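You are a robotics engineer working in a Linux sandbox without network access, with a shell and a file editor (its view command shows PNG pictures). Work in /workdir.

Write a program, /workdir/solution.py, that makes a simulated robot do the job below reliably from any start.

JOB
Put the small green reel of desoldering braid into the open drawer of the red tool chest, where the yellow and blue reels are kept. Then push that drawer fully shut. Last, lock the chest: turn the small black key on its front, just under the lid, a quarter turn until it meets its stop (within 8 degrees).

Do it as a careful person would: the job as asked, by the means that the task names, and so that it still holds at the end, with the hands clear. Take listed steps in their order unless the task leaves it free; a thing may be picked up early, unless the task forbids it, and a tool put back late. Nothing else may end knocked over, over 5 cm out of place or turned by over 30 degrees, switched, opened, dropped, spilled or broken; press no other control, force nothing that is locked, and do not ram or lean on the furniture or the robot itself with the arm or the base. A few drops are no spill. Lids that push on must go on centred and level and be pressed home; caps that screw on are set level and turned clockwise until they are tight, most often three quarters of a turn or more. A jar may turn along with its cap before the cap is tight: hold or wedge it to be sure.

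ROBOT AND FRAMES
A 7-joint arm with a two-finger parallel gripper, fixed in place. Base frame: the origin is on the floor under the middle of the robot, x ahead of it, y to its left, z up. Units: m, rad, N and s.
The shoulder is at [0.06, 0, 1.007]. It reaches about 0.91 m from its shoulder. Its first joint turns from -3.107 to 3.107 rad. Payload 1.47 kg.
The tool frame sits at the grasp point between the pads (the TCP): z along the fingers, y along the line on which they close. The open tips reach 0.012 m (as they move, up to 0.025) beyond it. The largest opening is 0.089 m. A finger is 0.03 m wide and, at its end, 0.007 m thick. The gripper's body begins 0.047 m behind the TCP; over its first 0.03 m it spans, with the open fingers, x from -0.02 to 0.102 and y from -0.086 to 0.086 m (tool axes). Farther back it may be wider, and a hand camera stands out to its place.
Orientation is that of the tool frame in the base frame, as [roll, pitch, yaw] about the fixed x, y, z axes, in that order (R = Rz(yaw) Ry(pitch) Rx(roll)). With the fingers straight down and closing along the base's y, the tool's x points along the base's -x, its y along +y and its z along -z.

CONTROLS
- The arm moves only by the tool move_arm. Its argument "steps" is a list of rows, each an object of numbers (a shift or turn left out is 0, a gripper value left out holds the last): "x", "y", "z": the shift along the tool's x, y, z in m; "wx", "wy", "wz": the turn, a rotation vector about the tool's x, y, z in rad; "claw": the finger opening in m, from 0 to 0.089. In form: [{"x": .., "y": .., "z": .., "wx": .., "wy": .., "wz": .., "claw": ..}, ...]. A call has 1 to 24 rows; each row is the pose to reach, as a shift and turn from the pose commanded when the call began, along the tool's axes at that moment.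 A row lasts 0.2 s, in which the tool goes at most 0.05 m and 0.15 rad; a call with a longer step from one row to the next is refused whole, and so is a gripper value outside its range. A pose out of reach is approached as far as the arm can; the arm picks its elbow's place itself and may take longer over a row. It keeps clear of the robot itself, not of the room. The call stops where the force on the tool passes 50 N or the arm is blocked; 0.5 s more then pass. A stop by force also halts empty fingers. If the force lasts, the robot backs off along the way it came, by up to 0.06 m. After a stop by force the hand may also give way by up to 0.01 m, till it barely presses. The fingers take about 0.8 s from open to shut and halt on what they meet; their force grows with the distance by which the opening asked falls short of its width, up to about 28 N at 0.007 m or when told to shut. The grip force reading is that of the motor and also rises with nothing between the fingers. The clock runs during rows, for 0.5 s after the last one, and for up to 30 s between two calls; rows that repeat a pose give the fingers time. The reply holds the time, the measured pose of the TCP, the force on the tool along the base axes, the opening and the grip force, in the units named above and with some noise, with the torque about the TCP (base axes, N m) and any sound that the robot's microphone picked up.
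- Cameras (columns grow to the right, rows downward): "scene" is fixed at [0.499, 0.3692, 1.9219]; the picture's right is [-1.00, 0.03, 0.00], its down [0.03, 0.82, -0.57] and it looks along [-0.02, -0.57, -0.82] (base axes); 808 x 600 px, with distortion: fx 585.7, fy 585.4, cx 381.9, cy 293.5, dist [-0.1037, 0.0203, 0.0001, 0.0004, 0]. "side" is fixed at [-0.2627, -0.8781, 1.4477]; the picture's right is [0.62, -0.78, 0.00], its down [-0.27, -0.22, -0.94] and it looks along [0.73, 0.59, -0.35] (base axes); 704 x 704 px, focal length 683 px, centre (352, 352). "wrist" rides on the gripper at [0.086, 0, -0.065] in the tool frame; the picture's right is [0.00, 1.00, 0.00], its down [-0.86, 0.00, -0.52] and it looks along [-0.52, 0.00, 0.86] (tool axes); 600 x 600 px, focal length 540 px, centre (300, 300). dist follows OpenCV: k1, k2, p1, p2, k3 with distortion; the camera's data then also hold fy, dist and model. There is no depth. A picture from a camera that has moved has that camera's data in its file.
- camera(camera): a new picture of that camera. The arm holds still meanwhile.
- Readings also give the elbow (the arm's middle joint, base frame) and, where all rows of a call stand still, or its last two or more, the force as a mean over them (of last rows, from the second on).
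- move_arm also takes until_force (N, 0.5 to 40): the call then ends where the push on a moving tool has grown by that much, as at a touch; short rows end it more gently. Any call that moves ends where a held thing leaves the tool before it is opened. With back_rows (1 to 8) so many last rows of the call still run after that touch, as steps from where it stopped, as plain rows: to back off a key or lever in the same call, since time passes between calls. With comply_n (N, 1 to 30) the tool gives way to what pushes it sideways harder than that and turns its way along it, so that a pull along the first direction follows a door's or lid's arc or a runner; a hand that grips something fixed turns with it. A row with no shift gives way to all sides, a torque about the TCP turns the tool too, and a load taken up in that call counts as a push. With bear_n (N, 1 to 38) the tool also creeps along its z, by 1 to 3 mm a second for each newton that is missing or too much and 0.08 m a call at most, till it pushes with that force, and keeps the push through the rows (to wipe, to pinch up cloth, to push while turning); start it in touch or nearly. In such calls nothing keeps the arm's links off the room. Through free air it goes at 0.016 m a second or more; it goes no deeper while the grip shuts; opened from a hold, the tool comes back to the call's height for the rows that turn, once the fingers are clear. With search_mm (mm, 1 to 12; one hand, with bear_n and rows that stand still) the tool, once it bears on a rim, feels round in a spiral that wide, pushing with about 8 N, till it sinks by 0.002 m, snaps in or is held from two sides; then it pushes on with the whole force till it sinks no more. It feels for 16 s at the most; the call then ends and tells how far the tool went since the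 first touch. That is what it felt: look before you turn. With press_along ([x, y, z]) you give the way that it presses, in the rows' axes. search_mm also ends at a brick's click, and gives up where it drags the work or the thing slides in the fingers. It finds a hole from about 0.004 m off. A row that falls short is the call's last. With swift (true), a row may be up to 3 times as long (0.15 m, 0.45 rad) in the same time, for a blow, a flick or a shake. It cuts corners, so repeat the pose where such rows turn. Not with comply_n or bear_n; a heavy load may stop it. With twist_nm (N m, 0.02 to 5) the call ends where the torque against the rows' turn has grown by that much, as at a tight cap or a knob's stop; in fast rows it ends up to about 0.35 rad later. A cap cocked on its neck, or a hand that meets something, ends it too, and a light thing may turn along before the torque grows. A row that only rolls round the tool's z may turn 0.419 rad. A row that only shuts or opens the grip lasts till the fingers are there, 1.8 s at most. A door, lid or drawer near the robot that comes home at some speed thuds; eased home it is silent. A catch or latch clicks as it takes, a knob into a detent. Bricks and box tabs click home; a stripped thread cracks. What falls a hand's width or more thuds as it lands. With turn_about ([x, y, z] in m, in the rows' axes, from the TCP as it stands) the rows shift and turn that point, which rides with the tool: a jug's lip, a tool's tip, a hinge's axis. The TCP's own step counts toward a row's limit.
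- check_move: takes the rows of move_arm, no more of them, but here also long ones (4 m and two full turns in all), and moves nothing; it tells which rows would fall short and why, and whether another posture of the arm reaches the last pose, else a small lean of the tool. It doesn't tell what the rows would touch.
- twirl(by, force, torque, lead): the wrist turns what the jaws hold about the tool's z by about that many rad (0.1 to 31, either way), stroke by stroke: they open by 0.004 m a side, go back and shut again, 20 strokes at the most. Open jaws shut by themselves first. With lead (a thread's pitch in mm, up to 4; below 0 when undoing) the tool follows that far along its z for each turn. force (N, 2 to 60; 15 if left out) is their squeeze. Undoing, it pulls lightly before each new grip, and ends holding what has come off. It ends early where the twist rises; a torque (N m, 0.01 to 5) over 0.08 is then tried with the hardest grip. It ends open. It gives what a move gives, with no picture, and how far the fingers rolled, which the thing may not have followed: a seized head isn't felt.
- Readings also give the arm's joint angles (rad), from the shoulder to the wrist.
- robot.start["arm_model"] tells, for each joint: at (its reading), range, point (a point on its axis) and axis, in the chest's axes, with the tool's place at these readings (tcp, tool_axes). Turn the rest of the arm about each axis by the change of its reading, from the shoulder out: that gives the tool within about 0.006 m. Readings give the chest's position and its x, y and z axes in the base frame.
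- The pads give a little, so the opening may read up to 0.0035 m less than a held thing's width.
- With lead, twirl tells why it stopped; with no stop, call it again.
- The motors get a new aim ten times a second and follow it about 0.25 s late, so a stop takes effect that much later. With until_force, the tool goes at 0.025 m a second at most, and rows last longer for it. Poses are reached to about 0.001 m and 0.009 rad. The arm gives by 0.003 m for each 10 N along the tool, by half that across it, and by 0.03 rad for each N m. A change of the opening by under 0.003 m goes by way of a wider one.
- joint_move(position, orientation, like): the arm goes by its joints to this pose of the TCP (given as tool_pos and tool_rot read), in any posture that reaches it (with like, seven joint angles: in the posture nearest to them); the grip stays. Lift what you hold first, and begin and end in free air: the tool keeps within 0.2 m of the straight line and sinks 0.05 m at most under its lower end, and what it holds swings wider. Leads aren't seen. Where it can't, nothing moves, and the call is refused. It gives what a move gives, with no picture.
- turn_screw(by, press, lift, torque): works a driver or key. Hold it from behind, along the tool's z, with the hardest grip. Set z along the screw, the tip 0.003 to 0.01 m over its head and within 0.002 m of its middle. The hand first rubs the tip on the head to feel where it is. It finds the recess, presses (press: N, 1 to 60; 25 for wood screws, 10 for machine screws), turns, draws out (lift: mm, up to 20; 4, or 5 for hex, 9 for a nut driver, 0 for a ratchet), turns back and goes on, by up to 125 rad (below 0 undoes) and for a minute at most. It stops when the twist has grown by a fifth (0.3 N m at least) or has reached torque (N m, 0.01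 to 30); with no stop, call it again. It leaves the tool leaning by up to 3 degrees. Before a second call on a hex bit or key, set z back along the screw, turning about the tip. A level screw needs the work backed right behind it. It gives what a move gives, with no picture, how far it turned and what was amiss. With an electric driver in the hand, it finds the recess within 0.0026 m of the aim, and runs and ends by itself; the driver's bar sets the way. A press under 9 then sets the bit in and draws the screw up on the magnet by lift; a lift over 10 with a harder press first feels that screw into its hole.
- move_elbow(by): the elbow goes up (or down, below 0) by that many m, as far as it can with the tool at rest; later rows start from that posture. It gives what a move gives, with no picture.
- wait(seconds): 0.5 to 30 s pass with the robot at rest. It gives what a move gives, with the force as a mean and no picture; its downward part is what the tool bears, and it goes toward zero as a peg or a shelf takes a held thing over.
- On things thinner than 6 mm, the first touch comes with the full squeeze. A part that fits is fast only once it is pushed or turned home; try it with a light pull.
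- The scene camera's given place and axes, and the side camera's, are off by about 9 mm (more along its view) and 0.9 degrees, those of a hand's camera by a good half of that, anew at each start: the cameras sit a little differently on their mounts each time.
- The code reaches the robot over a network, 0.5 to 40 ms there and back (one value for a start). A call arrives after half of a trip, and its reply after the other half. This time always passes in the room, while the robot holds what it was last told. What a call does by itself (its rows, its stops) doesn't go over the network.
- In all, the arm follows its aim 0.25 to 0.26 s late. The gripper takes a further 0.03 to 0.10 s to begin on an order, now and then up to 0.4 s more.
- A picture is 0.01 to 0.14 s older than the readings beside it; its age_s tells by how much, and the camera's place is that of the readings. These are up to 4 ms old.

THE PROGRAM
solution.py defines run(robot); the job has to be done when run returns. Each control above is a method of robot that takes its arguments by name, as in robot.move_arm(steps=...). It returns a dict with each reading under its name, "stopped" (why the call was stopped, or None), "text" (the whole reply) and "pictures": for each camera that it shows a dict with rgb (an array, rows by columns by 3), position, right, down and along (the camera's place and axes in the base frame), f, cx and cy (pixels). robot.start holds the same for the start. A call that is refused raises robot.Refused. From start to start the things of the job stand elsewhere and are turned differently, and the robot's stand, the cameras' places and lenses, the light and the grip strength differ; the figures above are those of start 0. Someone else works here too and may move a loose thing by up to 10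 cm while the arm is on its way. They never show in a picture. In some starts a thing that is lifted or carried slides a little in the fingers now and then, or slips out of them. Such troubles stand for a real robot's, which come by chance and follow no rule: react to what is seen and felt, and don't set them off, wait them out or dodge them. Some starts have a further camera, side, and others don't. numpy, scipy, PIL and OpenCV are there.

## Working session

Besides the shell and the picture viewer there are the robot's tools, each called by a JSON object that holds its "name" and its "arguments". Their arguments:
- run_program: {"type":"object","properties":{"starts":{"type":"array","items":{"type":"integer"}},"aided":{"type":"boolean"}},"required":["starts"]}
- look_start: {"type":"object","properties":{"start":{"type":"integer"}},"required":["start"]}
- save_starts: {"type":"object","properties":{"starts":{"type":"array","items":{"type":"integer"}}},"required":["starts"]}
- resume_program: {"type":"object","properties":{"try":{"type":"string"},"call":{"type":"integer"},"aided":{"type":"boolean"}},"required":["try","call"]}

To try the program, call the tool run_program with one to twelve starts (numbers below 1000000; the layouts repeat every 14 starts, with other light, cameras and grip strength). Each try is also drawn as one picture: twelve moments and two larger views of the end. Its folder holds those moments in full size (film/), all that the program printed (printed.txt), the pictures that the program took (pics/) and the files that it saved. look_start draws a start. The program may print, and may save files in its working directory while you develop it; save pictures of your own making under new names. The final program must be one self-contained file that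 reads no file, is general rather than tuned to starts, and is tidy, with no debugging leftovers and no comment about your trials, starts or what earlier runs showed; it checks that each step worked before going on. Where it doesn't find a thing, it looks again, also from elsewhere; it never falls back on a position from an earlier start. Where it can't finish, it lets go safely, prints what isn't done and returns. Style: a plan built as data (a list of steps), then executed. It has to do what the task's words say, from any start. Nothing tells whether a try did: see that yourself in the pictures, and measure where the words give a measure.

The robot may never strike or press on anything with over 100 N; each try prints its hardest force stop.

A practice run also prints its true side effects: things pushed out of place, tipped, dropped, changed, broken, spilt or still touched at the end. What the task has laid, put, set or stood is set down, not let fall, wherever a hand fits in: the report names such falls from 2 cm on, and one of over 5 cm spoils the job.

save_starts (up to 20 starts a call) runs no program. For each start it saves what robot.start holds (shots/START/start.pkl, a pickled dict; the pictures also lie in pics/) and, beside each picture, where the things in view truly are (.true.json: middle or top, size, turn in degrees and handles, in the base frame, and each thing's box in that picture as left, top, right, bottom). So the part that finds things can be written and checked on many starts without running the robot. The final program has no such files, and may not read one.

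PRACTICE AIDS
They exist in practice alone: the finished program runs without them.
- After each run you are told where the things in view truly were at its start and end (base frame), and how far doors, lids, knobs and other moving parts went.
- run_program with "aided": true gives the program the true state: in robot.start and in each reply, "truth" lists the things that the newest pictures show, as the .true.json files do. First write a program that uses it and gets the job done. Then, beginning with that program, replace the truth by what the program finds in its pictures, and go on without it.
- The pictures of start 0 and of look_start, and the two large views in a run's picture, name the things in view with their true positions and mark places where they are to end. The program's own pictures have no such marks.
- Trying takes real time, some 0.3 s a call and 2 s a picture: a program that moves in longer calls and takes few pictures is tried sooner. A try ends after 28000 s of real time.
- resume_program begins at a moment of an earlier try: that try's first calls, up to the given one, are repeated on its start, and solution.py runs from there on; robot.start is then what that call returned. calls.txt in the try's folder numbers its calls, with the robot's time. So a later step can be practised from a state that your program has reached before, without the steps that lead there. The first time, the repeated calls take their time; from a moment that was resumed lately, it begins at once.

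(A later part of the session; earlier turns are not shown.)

```bash
cd /workdir && ls && cat src/1_head.py src/2_vision.py
```

```text
base.py
build.sh
e0.npy
kin.py
lib.py
mont.py
off.py
pics
pr.sh
runs
shots
solution.py
src
start0
t_coarse.py
t_fine.py
t_over.py
v
"""Put the green braid reel into the open drawer of the red tool chest, shut it and lock it.

The fixed cameras tell roughly where the chest and the reel are. The hand camera, whose mount
is calibrated on the chest, tells exactly. Every contact is made slowly and ended by force.
"""
import copy
import itertools
from collections import Counter, namedtuple

import cv2
import numpy as np
from scipy.optimize import least_squares
from scipy.spatial import cKDTree
from scipy.spatial.transform import Rotation

UP = np.array([0.0, 0.0, 1.0])
BENCH_HEIGHT = 0.90  # a first guess; the hand camera measures it

# The chest in its own frame, from the middle of the lock: u inward, v to the left, w up.
# Boxes are (lowest corner, highest corner).
BODY = ((0.0, -0.387, -0.331), (0.290, 0.207, 0.069))
PULLS = ((-0.019, -0.370, -0.310), (0.0, 0.190, -0.028))
LID_LIP = ((-0.012, -0.140, 0.018), (0.0, -0.040, 0.030))
KEY = ((-0.037, -0.003, -0.013), (0.0, 0.003, 0.013))
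KEY_BOW = ((-0.036, -0.002, -0.012), (-0.014, 0.002, 0.012))
COLLAR_RADIUS, COLLAR_U = 0.0095, -0.001
DRAWER_V, DRAWER_WALL = (-0.0805, 0.1805), 0.0085
DRAWER_UNDERSIDE, DRAWER_FLOOR, DRAWER_RIM = -0.128, -0.117, -0.080
# With the drawer shut: the face of its pull, its red rim and the inside of its front.
PULL_U, RIM_U, INSIDE_U = -0.018, 0.0055, 0.0165
PULL_W = -0.088

REEL_RADIUS, REEL_HEIGHT = 0.023, 0.011

# The hand, in the tool frame.
CAMERA_PLACE = np.array([0.086, 0.0, -0.065])
CAMERA_AXIS = np.array([-0.517, 0.0, 0.856])
FINGER_HALF_WIDTH = 0.015
WIDE_OPEN, AROUND_REEL, OFF_REEL, AROUND_KEY = 0.089, 0.060, 0.054, 0.022
ON_REEL, ON_KEY = (0.040, 0.050), (0.001, 0.008)  # openings that mean a good hold
SHOULDER, REACH = np.array([0.06, 0.0, 1.007]), 0.93

Pose = namedtuple("Pose", "position axes")
Reel = namedtuple("Reel", "centre direction distance misfit")


class Setback(Exception):
    """A step did not work out."""


def require(condition, reason):
    if not condition:
        raise Setback(reason)


# ---------------------------------------------------------------- geometry

def unit(vectors):
    return vectors / np.linalg.norm(vectors, axis=-1, keepdims=True)


def heading(yaw):
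    return np.array([np.cos(yaw), np.sin(yaw), 0.0])


def bearing(point):
    """Yaw of the line from the shoulder to a point."""
    return np.arctan2(point[1] - SHOULDER[1], point[0] - SHOULDER[0])


def turned(rotvec):
    return Rotation.from_rotvec(rotvec).as_matrix()


def turn_between(axes, other):
    """Rotation vector from one orientation to another, along the first one's axes."""
    return Rotation.from_matrix(axes.T @ other).as_rotvec()


def facing(yaw, tilt, roll=0.0):
    """Tool axes with the fingers raised from straight down toward yaw and the camera on top.

    yaw is in rad; tilt and roll (about the fingers) are in degrees.
    """
    sin, cos = np.sin(np.radians(tilt)), np.cos(np.radians(tilt))
    z = sin * heading(yaw) - cos * UP
    x = cos * heading(yaw) + sin * UP
    return np.column_stack([x, np.cross(z, x), z]) @ turned([0, 0, np.radians(roll)])


def shifted(pose, shift):
    return Pose(pose.position + shift, pose.axes)


def between(start, end, step, turn):
    """Poses on the straight way from start (left out) to end, at most step and turn apart."""
    shift, rotvec = end.position - start.position, turn_between(start.axes, end.axes)
    count = int(np.ceil(max(np.linalg.norm(shift) / step, np.linalg.norm(rotvec) / turn, 1)))
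    return [Pose(start.position + part * shift, start.axes @ turned(part * rotvec))
            for part in np.arange(1, count + 1) / count]


def box_corners(box):
    return np.array(list(itertools.product(*zip(*box))))


def tip_reach(opening):
    """How far the finger tips stand beyond the TCP."""
    return np.interp(opening, [0, 0.03, 0.046, 0.06, 0.075, 0.089],
                     [0.0244, 0.0250, 0.0235, 0.0213, 0.0174, 0.0123])


def hand_shape(opening):
    """The hand and wrist as spheres in the tool frame: rows of x, y, z, radius."""
    tip, inner = tip_reach(opening), opening / 2
    spheres = [(*CAMERA_PLACE, 0.022), (0.06, 0, -0.10, 0.012), (-0.045, 0, -0.122, 0.03)]
    spheres += [(0, 0, z, 0.05) for z in (-0.16, -0.20, -0.24, -0.27)]
    for side in (-1, 1):
        spheres += [(0, side * (inner + 0.026), tip - 0.068, 0.018),
                    (0, side * 0.03, -0.072, 0.027), (0, side * 0.02, -0.11, 0.036)]
        for back, x in itertools.product(np.arange(6) * 0.01, (-1, 0, 1)):
            outer = inner + 0.007 + 0.42 * back
            spheres.append((x * FINGER_HALF_WIDTH, side * outer, tip - back, 0))
    return np.array(spheres)


def reel_in_grip():
    """Where the reel's foot belongs, in the tool frame: at the fingers' lower corners."""
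    return np.array([-FINGER_HALF_WIDTH, 0, tip_reach(2 * REEL_RADIUS)])


def grip_pose(foot, yaw, tilt):
    """The tilted pose that holds a reel lying with the middle of its underside at foot."""
    axes = facing(yaw, tilt)
    return Pose(foot - 0.003 * heading(yaw) - axes @ reel_in_grip(), axes)


def camera_pose(target, distance, axes):
    """The pose from which the hand camera looks straight at a target."""
    return Pose(target - axes @ (CAMERA_PLACE + distance * CAMERA_AXIS), axes)


class Chest:
    """Where the tool chest stands and how far its drawer is open."""

    def __init__(self, origin, yaw, opening=0.0):
        self.origin, self.yaw, self.opening = np.array(origin), yaw, opening

    @property
    def axes(self):
        return turned([0, 0, self.yaw])

    @property
    def bench(self):
        return self.origin[2] + BODY[0][2]

    @property
    def floor(self):
        return self.origin[2] + DRAWER_FLOOR

    def point(self, u, v, w):
        return self.origin + np.stack(np.broadcast_arrays(u, v, w), -1) @ self.axes.T

    def local(self, points):
        return (points - self.origin) @ self.axes

    def over_drawer(self, points):
        u, v, _ = self.local(points).T
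        return (u > -self.opening) & (u < 0.1) & (v > DRAWER_V[0]) & (v < DRAWER_V[1])

    def solids(self):
        """Boxes that the hand keeps off: the chest with what stands out, and the drawer."""
        right, left = DRAWER_V
        low = (-self.opening, right - DRAWER_WALL, DRAWER_UNDERSIDE)
        high = (0.0, left + DRAWER_WALL, DRAWER_RIM)
        return np.array([
            BODY, PULLS, LID_LIP, KEY,
            ((PULL_U - self.opening, *low[1:]), (INSIDE_U - self.opening, *high[1:])),
            (low, (0.0, right, DRAWER_RIM)),
            ((low[0], left, low[2]), high)])

    def clearance(self, poses, opening):
        """For each pose, the gap between the hand and the chest."""
        shape = hand_shape(opening)
        centres = self.local(np.array([p.position + shape[:, :3] @ p.axes.T for p in poses]))
        gaps = [np.linalg.norm(centres - np.clip(centres, low, high), axis=-1) - shape[:, 3]
                for low, high in self.solids()]
        return np.min(gaps, axis=(0, 2))


# ---------------------------------------------------------------- vision

class View:
    """A picture with its camera. Pixel coordinates are those of the array."""

    def __init__(self, picture):
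        self.rgb = cv2.GaussianBlur(picture["rgb"].astype(np.float32), (0, 0), 0.7)
        self.given_position = np.array(picture["position"], float)
        self.given_axes = Rotation.from_matrix(np.column_stack(
            [picture["right"], picture["down"], picture["along"]])).as_matrix()
        self.position, self.axes = self.given_position, self.given_axes
        self.f = picture["f"]
        self.lens = np.array([[self.f, 0, picture["cx"] - 0.5],
                              [0, picture.get("fy", self.f), picture["cy"] - 0.5], [0, 0, 1]])
        self.dist = np.array(picture.get("dist", np.zeros(5)), float)

    def mounted(self, error):
        """The same view with the camera shifted and turned along its own axes."""
        view = copy.copy(self)
        view.position = self.given_position + self.given_axes @ error[:3]
        view.axes = self.given_axes @ turned(error[3:])
        return view

    def rays(self, pixels):
        flat = cv2.undistortPoints(np.array(pixels, float).reshape(-1, 1, 2), self.lens, self.dist)
        return unit(np.insert(flat[:, 0], 2, 1, axis=1)) @ self.axes.T

    def project(self, points):
        seen = (points - self.position) @ self.axes
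        x, y = np.moveaxis(seen[..., :2] / np.maximum(seen[..., 2:], 1e-3), -1, 0)
        k1, k2, p1, p2, k3 = self.dist
        r2 = x * x + y * y
        radial = 1 + r2 * (k1 + r2 * (k2 + r2 * k3))
        bent = np.stack([x * radial + 2 * p1 * x * y + p2 * (r2 + 2 * x * x),
                         y * radial + 2 * p2 * x * y + p1 * (r2 + 2 * y * y)], -1)
        return bent * np.diag(self.lens)[:2] + self.lens[:2, 2]

    def colours_at(self, points):
        """The colours that a grid of points in space shows; black outside the picture."""
        pixels = np.clip(self.project(points), -9, 9999).astype(np.float32)
        return cv2.remap(self.rgb, pixels, None, cv2.INTER_LINEAR)

    def at_height(self, rays, height):
        """Where rays meet a level plane."""
        return self.position + rays * (height - self.position[2]) / np.minimum(rays[..., 2:], -1e-3)


def excess(rgb, colour):
    """By how much the channels of a colour exceed the others."""
    own = {"red": [0], "green": [1], "blue": [2], "yellow": [0, 1]}[colour]
    others = [channel for channel in range(3) if channel not in own]
    return rgb[..., own].min(-1) - rgb[..., others].max(-1)


def purity(rgb, colour):
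    return excess(rgb, colour) / (rgb.max(-1) + 20)


def colour_mask(rgb, colour):
    least = {"red": 0.27, "green": 0.11, "blue": 0.25, "yellow": 0.45}[colour]
    return (purity(rgb, colour) > least).astype(np.uint8)


def chest_evidence(view):
    """Rays through and around the largest red patch: (place, rays, which are red), or None."""
    mask = colour_mask(view.rgb, "red")
    joined = cv2.morphologyEx(mask, cv2.MORPH_CLOSE, np.ones((9, 9)))
    count, labels, stats, _ = cv2.connectedComponentsWithStats(joined)
    if count < 2 or stats[1:, cv2.CC_STAT_AREA].max() < 0.015 * mask.size:
        return None
    patch = 1 + stats[1:, cv2.CC_STAT_AREA].argmax()
    rows, columns = np.mgrid[2:mask.shape[0]:8, 2:mask.shape[1]:8].reshape(2, -1)
    red = (labels[rows, columns] == patch) & (mask[rows, columns] > 0)
    return view.position, view.rays(np.column_stack([columns, rows])), red


def outline_score(chest, evidence):
    """How well the chest's box covers the red patches and nothing else; 1 at best."""
    low, high = np.array(BODY)
    scores = []
    for position, rays, red in evidence:
        eye, along = chest.local(position), (rays @ chest.axes + 1e-9).T
        first, second = (low - eye)[:, None] / along, (high - eye)[:, None] / along
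        enter, leave = np.minimum(first, second).max(0), np.maximum(first, second).min(0)
        hit = (enter < leave) & (enter > 0)
        u, _, w = eye[:, None] + enter * along
        on_drawers = (u < low[0] + 1e-4) & (w < PULLS[1][2])
        wrong = np.where(on_drawers, 0.15, 0.7)[hit & ~red].sum()
        scores.append((np.sum(hit & red) - wrong) / red.sum())
    return np.mean(scores)


def fit_chest(views):
    """The chest's rough place from its red outline in some views, or None."""
    evidence = [found for found in map(chest_evidence, views) if found]
    if not evidence:
        return None
    middle = np.mean(BODY, axis=0) * [1, 1, 0]

    def chest_at(x, y, yaw):
        return Chest([x, y, BENCH_HEIGHT - BODY[0][2]] - turned([0, 0, yaw]) @ middle, yaw)

    def climb(guess, steps):
        best = outline_score(chest_at(*guess), evidence), guess
        for step in steps:
            moves = np.vstack([np.eye(3), -np.eye(3)]) * [step, step, 3 * step]
            while True:
                nearby = max(((outline_score(chest_at(*g), evidence), g) for g in best[1] + moves),
                             key=lambda scored: scored[0])
                if nearby[0] <= best[0]:
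                    break
                best = nearby
        return best

    position, rays, red = evidence[0]
    ray = rays[red].mean(0)
    centre = position + ray * (BENCH_HEIGHT + 0.3 - position[2]) / min(ray[2], -0.1)
    guesses = [np.array([*centre[:2], bearing(centre) + turn]) for turn in (-0.7, -0.2, 0.3, 0.8)]
    _, best = max((climb(guess, (0.06, 0.03, 0.015)) for guess in guesses),
                  key=lambda scored: scored[0])
    score, best = climb(best, (0.008, 0.004, 0.002))
    return chest_at(*best) if score > 0.6 else None


def find_lock(view, chest, window):
    """The ray to the middle of the lock's round collar, sought on the red front, or None."""
    cell = 0.0005
    span = np.arange(-window - 0.016, window + 0.016, cell)
    redness = purity(view.colours_at(chest.point(COLLAR_U, span, span[:, None])), "red")
    radius = np.hypot(*np.mgrid[-30:31, -30:31]) * cell
    disc, ring = radius < 0.8 * COLLAR_RADIUS, (radius > 1.2 * COLLAR_RADIUS) & (radius < 0.015)
    match = cv2.filter2D(redness, -1, ring / ring.sum() - disc / disc.sum())[32:-32, 32:-32]
    row, column = np.unravel_index(match.argmax(), match.shape)
    if match[row, column] < 0.25:
        return None

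    circle = np.array([span[column + 32], span[row + 32], COLLAR_RADIUS])
    angles, radii = np.radians(np.arange(0, 360, 4))[:, None], np.arange(0.006, 0.014, 0.0001)
    for _ in range(2):
        v, w = circle[0] + radii * np.cos(angles), circle[1] + radii * np.sin(angles)
        redness = purity(view.colours_at(chest.point(COLLAR_U, v, w)), "red")
        inside, outside = redness[:, :12].mean(1), redness[:, -12:].mean(1)
        clean = np.flatnonzero((outside - inside > 0.25) & (outside > 0.8 * np.median(outside)))
        if len(clean) < 40:
            return None
        edge = (redness > ((inside + outside) / 2)[:, None]).argmax(1)[clean]
        v, w = v[clean, edge], w[clean, edge]
        fit = least_squares(lambda c: np.hypot(v - c[0], w - c[1]) - c[2], circle,
                            loss="cauchy", f_scale=0.0002, x_scale=0.001)
        circle = fit.x
    if np.median(np.abs(fit.fun)) > 0.0005 or abs(circle[2] / COLLAR_RADIUS - 1) > 0.25:
        return None
    return unit(chest.point(COLLAR_U, *circle[:2]) - view.position)


def find_drawer_rim(view, chest):
    """Points on the thin red rim between the open drawer's dark inside and its pull, or None."""
    cell = 0.0005
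    u, v = np.arange(-0.26, -0.03, cell), np.arange(DRAWER_V[0] + 0.01, DRAWER_V[1] - 0.01, 0.004)
    rgb = view.colours_at(chest.point(u[:, None], v, DRAWER_RIM))
    redness = cv2.GaussianBlur(purity(rgb, "red"), (1, 0), 0, sigmaY=2)
    ridge = redness - np.maximum(np.roll(redness, 16, 0), np.roll(redness, -16, 0))
    peak, columns = ridge.argmax(0), np.arange(len(v))
    found = ridge[peak, columns] > 0.15
    if found.sum() < len(v) / 3:
        return None
    near = np.abs(np.arange(len(u))[:, None] - peak) < 10
    weight = np.clip(ridge - 0.5 * ridge.max(0), 0, None) * near + 1e-12
    u, v = (u @ weight / weight.sum(0))[found], v[found]
    fit = least_squares(lambda line: line[0] + line[1] * v - u, [np.median(u), 0],
                        loss="cauchy", f_scale=0.001)
    on_line = np.abs(fit.fun) < 0.0015
    if on_line.sum() < len(columns) / 3:
        return None
    return chest.point(u[on_line], v[on_line], DRAWER_RIM)


def coloured_outlines(view, colour):
    """Outlines of the patches of a colour, each cut where its colour has half faded."""
    mask = cv2.morphologyEx(colour_mask(view.rgb, colour), cv2.MORPH_CLOSE, np.ones((3, 3)))
    strength = excess(view.rgb, colour)
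    count, labels, stats, _ = cv2.connectedComponentsWithStats(mask)
    for label in range(1, count):
        if stats[label, cv2.CC_STAT_AREA] < 20:
            continue
        patch = labels == label
        around = cv2.dilate(patch.astype(np.uint8), np.ones((5, 5))) > 0
        rows, columns = np.nonzero(around & (strength > 0.4 * np.median(strength[patch])))
        if len(rows) >= 20:
            yield cv2.convexHull(np.column_stack([columns, rows]))[:, 0]


def find_reels(view, colour, chest):
    """Patches of a colour read as reels lying in the drawer or on the bench, best fit first.

    distance is what the patch's size implies; misfit is 0 for a whole reel lying flat there.
    """
    reels = []
    for outline in coloured_outlines(view, colour):
        rays = view.rays(outline)
        axis = unit(rays.min(0) + rays.max(0))
        across = np.linalg.svd(axis[None])[2][1:]
        flat = view.f * (rays @ across.T) / (rays @ axis)[:, None]
        moments = cv2.moments(flat.astype(np.float32))
        area = moments["m00"]
        if area < 12 or axis[2] > -0.15:
            continue
        offset = np.array([moments["m10"], moments["m01"]]) / area
        direction = unit(axis + offset @ across / view.f)
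        spread = [[moments["mu20"], moments["mu11"]], [moments["mu11"], moments["mu02"]]]
        minor, major = 2 * np.sqrt(np.linalg.eigvalsh(spread) / area)
        distance = REEL_RADIUS * view.f / (major + 0.2)

        centre = view.at_height(direction, chest.floor + REEL_HEIGHT / 2)
        if not chest.over_drawer(centre):
            centre = view.at_height(direction, chest.bench + REEL_HEIGHT / 2)
        steep = -direction[2]
        flattening = min(1, steep + 0.17 * np.sqrt(1 - steep ** 2))
        misfit = (abs(np.log(distance / np.linalg.norm(centre - view.position)))
                  + abs(minor / major - flattening) + 3 * abs(1 - area / (np.pi * minor * major)))
        reels.append(Reel(centre, direction, distance, misfit))
    return sorted(reels, key=lambda reel: reel.misfit)


def key_angle(view, chest):
    """How far the key's flat black bow is turned clockwise from upright, in degrees."""
    blackness = (view.rgb.max(-1) < 70) & (purity(view.rgb, "red") < 0.15)

    def agreement(angle):
        corners = box_corners(KEY_BOW) @ turned([np.radians(angle), 0, 0]).T
        outline = cv2.convexHull(np.int32(view.project(chest.point(*corners.T)) * 16))
        bow = cv2.fillConvexPoly(np.zeros(blackness.shape, np.uint8), outline, 1, shift=4)
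        around = cv2.dilate(bow, np.ones((9, 9))) > bow
        return blackness[bow > 0].mean() - blackness[around].mean()

    return max(range(-44, 136, 2), key=agreement)


def clutter_around(view, centre):
    """Points near a reel where something other than the plain surface shows."""
    x, y = np.mgrid[-0.07:0.07:0.001, -0.07:0.07:0.001]
    points = centre + np.stack([x, y, 0 * x], -1)
    rgb, beside = view.colours_at(points), np.hypot(x, y) > REEL_RADIUS + 0.004
    plain = np.median(rgb[beside], axis=0)
    odd = beside & (np.abs(rgb - plain).max(-1) > 25 + 0.2 * plain.max())
    return points[cv2.morphologyEx(odd.astype(np.uint8), cv2.MORPH_OPEN, np.ones((5, 5))) > 0]


def drawer_contents(view, chest):
    """Points on the yellow and blue reels that the drawer shows."""
    rows, columns = np.nonzero(colour_mask(view.rgb, "yellow") | colour_mask(view.rgb, "blue"))
    if not len(rows):
        return np.zeros((0, 3))
    rays = view.rays(np.column_stack([columns, rows])[::7])
    points = view.at_height(rays, chest.floor + REEL_HEIGHT / 2)
    return points[chest.over_drawer(points)]


class Calibration:
    """Finds how the hand camera really sits, from landmarks seen in several poses.

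    The first landmark is the lock; the others are reels lying in the drawer.
    """

    def __init__(self, lock):
        self.mount, self.landmarks, self.sightings = np.zeros(6), [lock], []

    def see_lock(self, view, ray):
        self.sightings.append((view, 0, view.project(view.position + ray)))

    def see_reel(self, view, reel):
        gaps = np.linalg.norm(np.array(self.landmarks) - reel.centre, axis=1)
        index = gaps.argmin()
        if gaps[index] > REEL_RADIUS:
            index = len(self.landmarks)
            self.landmarks.append(reel.centre)
        self.sightings.append((view, index, view.project(reel.centre)))

    def solve(self):
        """Updates the mount and the landmarks; returns the typical error left, in pixels."""
        def errors(values):
            mount, points = values[:6], values[6:].reshape(-1, 3)
            seen = [view.mounted(mount).project(points[index]) - pixel
                    for view, index, pixel in self.sightings]
            depth = points[1:, 2] - points[0, 2] - DRAWER_FLOOR - REEL_HEIGHT / 2
            height = points[0, 2] + BODY[0][2] - BENCH_HEIGHT
            return np.concatenate([np.ravel(seen) / 0.5, depth / 0.001, [height / 0.02],
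                                   mount[:3] / 0.004, mount[3:] / 0.008])

        fit = least_squares(errors, np.concatenate([self.mount, *self.landmarks]),
                            loss="soft_l1", f_scale=2, x_scale=0.005)
        self.mount, self.landmarks = fit.x[:6], list(fit.x[6:].reshape(-1, 3))
        return 0.5 * np.median(np.abs(fit.fun[:2 * len(self.sightings)]))
```

```bash
cd /workdir && cat src/3_hand.py src/4_job.py; cat build.sh pr.sh
```

```text
# ---------------------------------------------------------------- the hand

class Hand:
    """The robot's controls in terms of poses in the base frame."""

    MOST_ROWS, SETTLING_ROWS = 24, 2

    def __init__(self, robot):
        self.robot, self.reading = robot, robot.start

    @property
    def pose(self):
        return Pose(np.array(self.reading["tool_pos"]),
                    Rotation.from_euler("xyz", self.reading["tool_rot"]).as_matrix())

    @property
    def opening(self):
        return self.reading["grip_width"]

    @property
    def force(self):
        return np.array(self.reading.get("mean force", self.reading["wrist_force"]))

    def holds(self, widths):
        return widths[0] < self.opening < widths[1] and self.reading["grasp_force"] > 8

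    def rows(self, poses):
        position, axes = self.pose
        return [dict(zip(("x", "y", "z", "wx", "wy", "wz"), map(float, np.concatenate(
            [axes.T @ (pose.position - position), turn_between(axes, pose.axes)]))))
            for pose in poses]

    def reaches(self, route):
        return "would fall short" not in self.robot.check_move(steps=self.rows(route))

    def is_at(self, pose, slack=0.004):
        position, axes = self.pose
        return (np.linalg.norm(pose.position - position) < slack
                and np.linalg.norm(turn_between(axes, pose.axes)) < 0.04)

    def follow(self, route, step=0.04, turn=0.13, **limits):
        """Goes through the poses of a route. Returns why it was stopped, or None."""
        poses = [pose for start, end in zip([self.pose] + route, route)
                 for pose in between(start, end, step, turn)]
        room = self.MOST_ROWS - self.SETTLING_ROWS
        for first in range(0, len(poses), room):
            part = poses[first:first + room]
            rows = self.rows(part + part[-1:] * self.SETTLING_ROWS)
            self.reading = self.robot.move_arm(steps=rows, **limits)
            if self.reading["stopped"]:
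                return self.reading["stopped"]
            if not self.is_at(part[-1], slack=0.008):
                return "the arm fell short"
        return None

    def move(self, *route, **pace):
        """A move through free air."""
        stopped = self.follow(list(route), **pace)
        require(not stopped, stopped)

    def feel(self, goal, force, step):
        """A guarded move toward a goal. Tells whether it ended at a touch."""
        stopped = self.follow([goal], step=step, until_force=force)
        require(not stopped or "force" in stopped, stopped)
        return bool(stopped)

    def grip(self, opening):
        self.reading = self.robot.move_arm(steps=[{"claw": opening}])

    def roll_to(self, axes):
        """Rolls about the fingers, the way round that suits the last joint, until x is near axes'."""
        now = self.pose
        x = now.axes.T @ axes[:, 0]
        joint = self.reading["joint angles"][-1]
        roll = (np.arctan2(x[1], x[0]) + joint + np.pi) % (2 * np.pi) - np.pi - joint
        self.move(*[Pose(now.position, now.axes @ turned([0, 0, roll * part]))
                    for part in (1 / 3, 2 / 3, 1)])

    def picture(self, camera):
        return View(self.robot.camera(camera=camera)["pictures"][camera])


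# ---------------------------------------------------------------- the job

class Job:
    """The steps of the job and what they have learnt. A step that fails raises Setback."""

    def __init__(self, robot):
        self.hand = Hand(robot)
        self.fixed_views = {name: View(picture) for name, picture in robot.start["pictures"].items()
                            if name != "wrist"}
        self.calibration = self.chest = None
        self.contents = np.zeros((0, 3))  # points on the drawer's other reels
        self.reel = None                  # where the green reel was last known to be
        self.clutter = None               # points of what lies around it
        self.grasp = self.tilt = None     # the pose and tilt at which it was picked up
        self.spot = None                  # the pose that sets it down in the drawer

    # -- getting about

    def look(self):
        view = self.hand.picture("wrist")
        return view.mounted(self.calibration.mount) if self.calibration else view

    def route_to(self, goal, margin=0.015):
        """The shortest of a few routes that keeps the hand off the chest and is in reach."""
        chest, start = self.chest, self.hand.pose

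        def detours(pose):
            u, _, w = chest.local(pose.position)
            raised = shifted(pose, max(0.0, -w) * UP)
            back = min(0.0, -chest.opening - 0.07 - u) * heading(chest.yaw)
            return [[], [raised], [shifted(pose, back)], [shifted(raised, back)]]

        def length(route):
            positions = [pose.position for pose in [start] + route]
            return np.linalg.norm(np.diff(positions, axis=0), axis=1).sum() + 0.001 * len(route)

        def is_clear(route):
            poses = [pose for a, b in zip([start] + route, route) for pose in between(a, b, 0.01, 0.1)]
            return chest.clearance(poses, self.hand.opening).min() >= least

        now, then = chest.clearance([start, goal], self.hand.opening)
        if then < 0.004:
            return None
        least = min(margin, now - 0.001, then - 0.001)
        routes = sorted((leave + arrive + [goal] for leave in detours(start)
                         for arrive in detours(goal)), key=length)
        clear = itertools.islice(filter(is_clear, routes), 3)
        return next(filter(self.hand.reaches, clear), None)

    def travel(self, *goals):
        """Goes to the first of the goals that has a route. Tells whether one had."""
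        route = next(filter(None, map(self.route_to, goals)), None)
        if route:
            self.hand.move(*route)
        return bool(route)

    def chest_pose(self, u, v, w, tilt, roll=0.0):
        return Pose(self.chest.point(u, v, w), facing(self.chest.yaw, tilt, roll))

    def back_off(self):
        """Opens the fingers a little and draws them back the way they point."""
        hand = self.hand
        if hand.opening < OFF_REEL - 0.002:
            hand.grip(OFF_REEL if hand.opening > AROUND_KEY + 0.002 else AROUND_KEY)
        hand.follow([shifted(hand.pose, -0.05 * hand.pose.axes[:, 2])], step=0.02)

    # -- the chest

    def find_chest(self):
        """Places the chest roughly, by the scene camera or else by looking around."""
        hand = self.hand
        if self.chest is None:
            self.chest = fit_chest([self.fixed_views["scene"]])
            if self.chest:
                hand.roll_to(facing(self.chest.yaw, 0))
                return
        self.chest = self.calibration = None
        views = []
        for yaw in (0.0, -0.8, 0.8):
            lookout = Pose(SHOULDER + 0.33 * heading(yaw) + 0.46 * UP, facing(yaw, 55))
            if not views:
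                hand.move(shifted(hand.pose, (lookout.position[2] - hand.pose.position[2]) * UP))
                hand.roll_to(lookout.axes)
            if not hand.follow([lookout]):
                views.append(self.look())
        self.chest = fit_chest(views)
        require(self.chest, "no red chest in sight")

    def read_chest(self, view, window):
        """Adds a view's landmarks to the calibration and moves the chest to suit."""
        chest, calibration = self.chest, self.calibration
        view = view.mounted(calibration.mount)
        ray = find_lock(view, chest, window)
        if ray is None:
            return False
        calibration.see_lock(view, ray)
        for colour in ("yellow", "blue") if chest.opening else ():
            for reel in find_reels(view, colour, chest):
                if reel.misfit < 0.2 and chest.over_drawer(reel.centre):
                    calibration.see_reel(view, reel)
        error = calibration.solve()
        require(error < 1.5, "the views of the chest do not agree")
        chest.origin = calibration.landmarks[0] - COLLAR_U * heading(chest.yaw)
        return True

    def read_drawer(self, views):
        """Takes the chest's yaw and the drawer's opening from the drawer's rim."""
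        chest = self.chest
        rims = [find_drawer_rim(view.mounted(self.calibration.mount), chest) for view in views]
        rims = [chest.local(rim) for rim in rims if rim is not None]
        require(rims, "no open drawer in sight")
        slope, at_lock = np.median([np.polyfit(rim[:, 1], rim[:, 0], 1) for rim in rims], axis=0)
        chest.yaw -= np.arctan(slope)
        chest.opening = RIM_U - at_lock / np.hypot(1, slope)

    def measure_chest(self):
        """Measures the lock and the drawer from several poses, which calibrates the camera."""
        chest = self.chest
        chest.opening = 0.2  # until it is measured, keep clear of a drawer that is far out
        for v in (0.03, -0.07, 0.13):
            if self.travel(self.chest_pose(-0.2, v, 0.16, 45), self.chest_pose(-0.16, v, 0.18, 35)):
                views = [self.look()]
                ray = find_lock(views[0], chest, 0.11)
                if ray is not None:
                    break
        else:
            raise Setback("the lock is not in sight")
        chest.origin = views[0].at_height(ray, chest.origin[2])
        self.calibration = Calibration(chest.origin)
        self.read_drawer(views)
        sighted = self.read_chest(views[0], 0.02)
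        for stand in ((-0.15, 0.02, 0.06, 60, 0), (-0.15, 0.06, 0.10, 45, -55),
                      (-0.15, -0.02, 0.10, 45, 55), (-0.13, 0.02, 0.11, 35, 0)):
            if self.travel(self.chest_pose(*stand)):
                views.append(self.look())
                sighted += self.read_chest(views[-1], 0.02)
        require(sighted >= 3, "the lock was seen too seldom")
        self.read_drawer(views)
        self.contents = drawer_contents(views[-1].mounted(self.calibration.mount), chest)
        print(f"lock at {chest.origin.round(4)}, chest turned {np.degrees(chest.yaw):.1f} degrees, "
              f"drawer open {chest.opening:.4f} m")

    # -- the reel

    def green_reels(self, view, misfit):
        return [reel for reel in find_reels(view, "green", self.chest)
                if reel.misfit < misfit and np.linalg.norm(reel.centre - SHOULDER) < REACH
                and reel.distance < 4 * np.linalg.norm(reel.centre - view.position)]

    def look_down_at(self, point):
        """A picture from well above a point, or None where the hand cannot get one."""
        chest = self.chest
        if chest.over_drawer(point) and point[2] > chest.floor:
            stands = [self.chest_pose(-0.13, 0.02, 0.06, 35)]
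        else:
            stands = [camera_pose(point, distance, facing(bearing(point), tilt))
                      for distance, tilt in ((0.3, 30), (0.3, 45), (0.24, 45), (0.3, 60), (0.3, 80))]
        return self.look() if self.travel(*stands) else None

    def places_to_search(self):
        """Where the reel was last, then what the fixed cameras suggest, then the whole bench."""
        chest, first_time = self.chest, self.reel is None
        if not first_time:
            yield self.reel
        for name, view in self.fixed_views.items():
            view = view if first_time else self.hand.picture(name)
            yield from (reel.centre for reel in self.green_reels(view, 0.6)[:2])
        yield chest.point(-chest.opening / 2, 0.05, DRAWER_FLOOR + REEL_HEIGHT)
        for u, v in ((-0.17, -0.25), (-0.17, -0.45), (-0.17, -0.65), (0.0, -0.55), (-0.17, -0.8),
                     (-0.15, -0.05), (-0.15, 0.15), (-0.15, 0.4)):
            yield chest.point(u, v, BODY[0][2])

    def find_reel(self):
        self.hand.grip(WIDE_OPEN)
        for place in self.places_to_search():
            for _ in range(3):
                view = self.look_down_at(place)
                reels = self.green_reels(view, 1.5) if view else []
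                if not reels:
                    break
                settled = np.linalg.norm((reels[0].centre - place)[:2]) < 0.06
                place = reels[0].centre
                if settled and reels[0].misfit < 0.3:
                    self.reel, self.clutter = place, clutter_around(view, place)
                    print(f"green reel at {place.round(4)}")
                    return
                if settled:
                    break
        raise Setback("the green reel is nowhere in sight")

    def choose_grasp(self):
        """Yaw and tilt of the grasp that is in reach and leaves the fingers most room."""
        chest, foot = self.chest, self.reel - REEL_HEIGHT / 2 * UP
        options = []
        for tilt, swing in itertools.product((30, 38, 46), np.arange(-75, 76, 15)):
            yaw = bearing(foot) + np.radians(swing)
            pose = grip_pose(foot, yaw, tilt)
            gap = chest.clearance([shifted(pose, h * UP) for h in (0, 0.02, 0.045)], AROUND_REEL).min()
            ahead, aside, _ = ((self.clutter - foot) @ turned([0, 0, yaw])).T
            in_the_way = (np.abs(ahead - 0.005) < 0.02) & (np.abs(aside) < AROUND_REEL / 2 + 0.015)
            cost = abs(swing) + 3 * (tilt - 30) + in_the_way.sum() + 10000 * max(0, 0.015 - gap)
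            if gap > 0.002:
                options.append((cost, yaw, tilt, pose))
        for _, yaw, tilt, pose in sorted(options, key=lambda option: option[0])[:12]:
            if self.hand.reaches([shifted(pose, 0.045 * UP), pose]):
                return yaw, tilt
        raise Setback("the reel lies where the hand cannot grasp it")

    def sight_reel_again(self, slack):
        """Measures the reel from close by; it must still lie where it was."""
        view = self.look()
        reels = self.green_reels(view, 0.4)
        require(reels, "the reel has gone from under the hand")
        reel, before = reels[0], self.reel
        by_size = view.position + reel.distance * reel.direction
        self.reel = by_size if by_size[2] > reel.centre[2] + 0.007 else reel.centre
        require(np.linalg.norm((self.reel - before)[:2]) < slack, "the reel has moved")

    def pick_reel(self):
        hand = self.hand
        yaw, self.tilt = self.choose_grasp()

        def above_reel(height):
            return grip_pose(self.reel + (height - REEL_HEIGHT / 2) * UP, yaw, self.tilt)

        hand.grip(AROUND_REEL)
        require(self.travel(above_reel(0.045)), "there is no way to the reel")
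        self.sight_reel_again(0.012)
        hand.move(above_reel(0.016), step=0.015)
        self.sight_reel_again(0.003)

        # The tips come forward as they shut, so they touch down first and then rise by as much.
        closing_drop = (reel_in_grip()[2] - tip_reach(AROUND_REEL)) * np.cos(np.radians(self.tilt))
        touched = hand.feel(above_reel(-closing_drop - 0.005), force=2.5, step=0.0012)
        height = hand.pose.position[2] + closing_drop - above_reel(0).position[2] if touched else 0
        if height > 0.006:
            hand.move(above_reel(0.045))
            raise Setback("a finger came down on something")
        self.grasp = above_reel(height + 0.0006)
        hand.move(self.grasp)
        hand.grip(0.0)
        if not hand.holds(ON_REEL):
            hand.grip(AROUND_REEL)
            hand.move(above_reel(0.045))
            raise Setback("the fingers missed the reel")
        self.carry(shifted(self.grasp, 0.045 * UP))

    def carry(self, *route):
        """Moves with the reel in hand. If it slips out, notes where it will have landed."""
        hand, chest = self.hand, self.chest
        stopped = hand.follow(list(route))
        if not hand.holds(ON_REEL):
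            position = hand.pose.position
            inside = chest.over_drawer(position) and position[2] > chest.floor
            self.reel = np.append(position[:2], (chest.floor if inside else chest.bench) + 0.005)
            raise Setback("the reel slipped out of the fingers")
        require(not stopped, stopped)

    def choose_spot(self):
        """The pose that sets the reel on the drawer's floor with most room all round."""
        chest = self.chest
        front = INSIDE_U - chest.opening
        places = np.mgrid[front + 0.03:-0.03:0.005,
                          DRAWER_V[0] + 0.04:DRAWER_V[1] - 0.04:0.005].reshape(2, -1).T
        require(len(places), "the drawer is not open far enough")
        feet = chest.point(*places.T, DRAWER_FLOOR)
        others = cKDTree(np.vstack([self.contents, chest.point(9, 9, 0)])[:, :2])
        beside_reel = np.minimum(others.query(feet[:, :2])[0], places[:, 0] - front) - REEL_RADIUS
        fingers = hand_shape(OFF_REEL)
        fingers = fingers[fingers[:, 2] > 0, :3]
        best = (0.003, None)
        for swing in (0, -15, 15, -30, 30):
            poses = [grip_pose(foot, chest.yaw + np.radians(swing), self.tilt) for foot in feet]
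            tips = np.array([pose.position + fingers @ pose.axes.T for pose in poses])
            gaps = [chest.clearance([shifted(pose, height * UP) for pose in poses], OFF_REEL)
                    for height in (0, 0.025, 0.05)]
            room = np.min(gaps + [beside_reel, others.query(tips[..., :2])[0].min(1)], axis=0)
            best = max(best, (room.max() - abs(swing) * 1e-4, poses[room.argmax()]),
                       key=lambda scored: scored[0])
        require(best[1], "the drawer has no room for the reel")
        return best[1]

    def carry_reel(self):
        """Carries the reel low over the bench, then up beside the drawer and over its wall."""
        chest, start = self.chest, self.hand.pose
        self.spot = self.choose_spot()
        over_spot = shifted(self.spot, (DRAWER_RIM - DRAWER_FLOOR + 0.012) * UP)
        route = [over_spot]
        if start.position[2] < chest.floor:
            u, v, w = chest.local(start.position)
            side = DRAWER_V[0] - 0.125 if v < 0.05 else DRAWER_V[1] + 0.125
            low = Pose(chest.point(-0.14, side, w), over_spot.axes)
            high = Pose(np.append(low.position[:2], over_spot.position[2]), over_spot.axes)
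            route = self.route_to(low)
            require(route, "there is no way to the drawer")
            route += [high, over_spot]
        self.carry(*route)

    def set_reel_down(self):
        hand = self.hand
        view = self.look()
        touched = (hand.feel(shifted(self.spot, 0.016 * UP), force=2.5, step=0.003)
                   or hand.feel(shifted(self.spot, -0.006 * UP), force=2.5, step=0.0012))
        height = hand.pose.position[2] - self.spot.position[2]
        self.reel = self.spot.position + self.spot.axes @ reel_in_grip() + REEL_HEIGHT / 2 * UP
        require(touched and height < 0.016, "the reel did not come down on the drawer's floor")
        hand.grip(OFF_REEL)
        hand.move(shifted(self.spot, 0.05 * UP), step=0.02)

    def check_reel_stowed(self):
        self.hand.grip(AROUND_REEL)
        view = self.look_down_at(self.reel)
        reels = self.green_reels(view, 0.25) if view else []
        require(reels and self.chest.over_drawer(reels[0].centre),
                "the reel is not lying flat in the drawer")
        print(f"reel lies at {reels[0].centre.round(4)}")

    # -- the drawer

    def shut_drawer(self):
        """Pushes on the drawer's pull with the shut finger tips and eases it home."""
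        hand, chest = self.hand, self.chest
        corner = np.array([FINGER_HALF_WIDTH, 0, tip_reach(0)])

        def pushing(opening, rise=0.0):
            # The hand rises as it nears the chest, so that the camera stays behind the tips.
            axes = facing(chest.yaw, np.interp(opening, [0.04, 0.15], [55, 38]))
            tip = chest.point(PULL_U - opening, np.mean(DRAWER_V), PULL_W + rise)
            return Pose(tip - axes @ corner, axes)

        def opening_felt():
            return PULL_U - chest.local(hand.pose.position + hand.pose.axes @ corner)[0]

        hand.grip(0.0)
        ready = chest.opening + 0.015
        require(self.travel(pushing(ready, rise=0.05)), "there is no way to the drawer's front")
        hand.move(pushing(ready), step=0.02)
        for opening in (0.04, 0.008):
            if opening < ready and hand.feel(pushing(opening), force=8, step=0.005):
                break
        home = hand.feel(pushing(-0.006), force=6, step=0.0006)
        chest.opening = max(opening_felt(), 0.0)
        print(f"drawer stops {opening_felt():.4f} m from shut")
        hand.move(pushing(chest.opening + 0.03))
        require(home and chest.opening < 0.003, "the drawer does not go fully home")
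        chest.opening = 0.0

    # -- the key

    def face_key(self, u, roll):
        return self.chest_pose(u, 0, 0, 90, roll)

    def take_key(self):
        """Sights the lock at both ends of the turn, which centres the roll on it, and grips."""
        hand, chest = self.hand, self.chest
        hand.grip(AROUND_KEY)
        for roll in (90, 45, 0):
            require(self.travel(self.face_key(-0.085, roll)), "there is no way to the key")
            view = self.look()
            require(self.read_chest(view, 0.012), "the lock is not in sight")
        angle = key_angle(view.mounted(self.calibration.mount), chest)
        angle = 0 if abs(angle) < 8 else angle
        print(f"lock at {chest.origin.round(4)}, key at {angle} degrees")
        hand.move(self.face_key(-0.07, angle))
        on_key = self.face_key(KEY_BOW[1][0] + 0.001 - tip_reach(0), angle)
        require(not hand.feel(on_key, force=3, step=0.003), "a finger met the key end on")
        hand.move(on_key)
        hand.grip(0.0)
        require(hand.holds(ON_KEY), "the fingers missed the key")

    def key_roll(self):
        return np.degrees(turn_between(self.face_key(0, 0).axes, self.hand.pose.axes)[2])

    def turn_key(self):
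        """Turns clockwise, slowly at the end, until the key's stop twists back."""
        hand = self.hand
        u = self.chest.local(hand.pose.position)[0]
        if self.key_roll() < 80:
            hand.follow([self.face_key(u, 82)], turn=0.06, twist_nm=0.3)
        stopped = hand.follow([self.face_key(u, 100)], turn=0.015, twist_nm=0.2)
        roll = self.key_roll()
        print(f"key turned to {roll:.1f} degrees", stopped, hand.reading["wrist_force"], hand.reading["wrist_torque"])
        require(hand.holds(ON_KEY), "the key slipped out of the fingers")
        require(stopped and "torque" in stopped, "the key met no stop")
        require(roll > 84, "the key sticks before its quarter turn")

    def release_key(self):
        self.hand.grip(AROUND_KEY)
        self.hand.move(self.face_key(-0.085, self.key_roll()), step=0.02)
        angle = key_angle(self.look(), self.chest)
        print(f"key seen at {angle} degrees")
        require(abs(angle - 90) <= 8, "the key did not stay at its stop")

    def stand_clear(self):
        require(self.travel(self.chest_pose(-0.13, 0, 0.05, 70, 45),
                            self.chest_pose(-0.11, 0, 0, 90, 90)), "there is no way back")

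    # -- after a setback

    def let_go(self):
        """Leaves the hand empty and clear; a reel still held is set down where it lay."""
        hand = self.hand
        try:
            if hand.holds(ON_REEL):
                hand.move(shifted(hand.pose, 0.02 * UP))
                require(self.travel(shifted(self.grasp, 0.045 * UP)), "there is no way back")
                hand.feel(shifted(self.grasp, -0.005 * UP), force=2.5, step=0.002)
                self.reel = self.grasp.position + self.grasp.axes @ reel_in_grip() + 0.005 * UP
        except Setback as setback:
            print(f"the reel could not be put back: {setback}")
            if hand.holds(ON_REEL):
                hand.feel(shifted(hand.pose, -0.35 * UP), force=2.5, step=0.003)
        if self.chest and (hand.holds(ON_REEL) or hand.holds(ON_KEY)
                           or self.chest.clearance([hand.pose], hand.opening)[0] < 0.01
                           or hand.pose.position[2] < self.chest.bench + 0.05):
            self.back_off()


# ---------------------------------------------------------------- the plan

# After a setback the plan goes on from the step's again_from, until the step has had its tries.
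Step = namedtuple("Step", "name action again_from tries")

PLAN = [
    Step("find the tool chest", Job.find_chest, Job.find_chest, 2),
    Step("measure the chest", Job.measure_chest, Job.find_chest, 3),
    Step("find the green reel", Job.find_reel, Job.find_reel, 3),
    Step("pick up the reel", Job.pick_reel, Job.find_reel, 10),
    Step("carry the reel to the drawer", Job.carry_reel, Job.find_reel, 8),
    Step("set the reel down in the drawer", Job.set_reel_down, Job.find_reel, 5),
    Step("see that the reel lies in the drawer", Job.check_reel_stowed, Job.find_reel, 4),
    Step("push the drawer shut", Job.shut_drawer, Job.shut_drawer, 3),
    Step("take hold of the key", Job.take_key, Job.take_key, 3),
    Step("turn the key to its stop", Job.turn_key, Job.shut_drawer, 3),
    Step("let go of the key", Job.release_key, Job.take_key, 3),
    Step("stand clear", Job.stand_clear, Job.stand_clear, 2),
]


def run(robot):
    job, setbacks, index = Job(robot), Counter(), 0
    while index < len(PLAN):
        step = PLAN[index]
        try:
            step.action(job)
            index += 1
        except (Setback, robot.Refused) as setback:
            print(f"{step.name}: {setback}")
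            job.let_go()
            setbacks[step] += 1
            if setbacks[step] == step.tries:
                print("Not done:", "; ".join(left.name for left in PLAN[index:]))
                return
            index = [earlier.action for earlier in PLAN].index(step.again_from)
    print("Done: the reel is in the drawer, the drawer is shut and the chest is locked.")
#!/bin/bash
cd /workdir; cat src/1_head.py src/2_vision.py src/3_hand.py src/4_job.py > solution.py; cp solution.py lib.py; python3 -c "import lib"
#!/bin/bash
sed -E 's/; chest position.*chest axes: \[\[[^]]*\], \[[^]]*\], \[[^]]*\]\]//; s/; elbow: \[[^]]*\]//; s/joints allow a turn about the tool.s z of/roll/; s/; stopped in row.*$//; s/the commanded pose now lies.*tool got//; s/wrist_//g; s/tool_//g' "$1"
```

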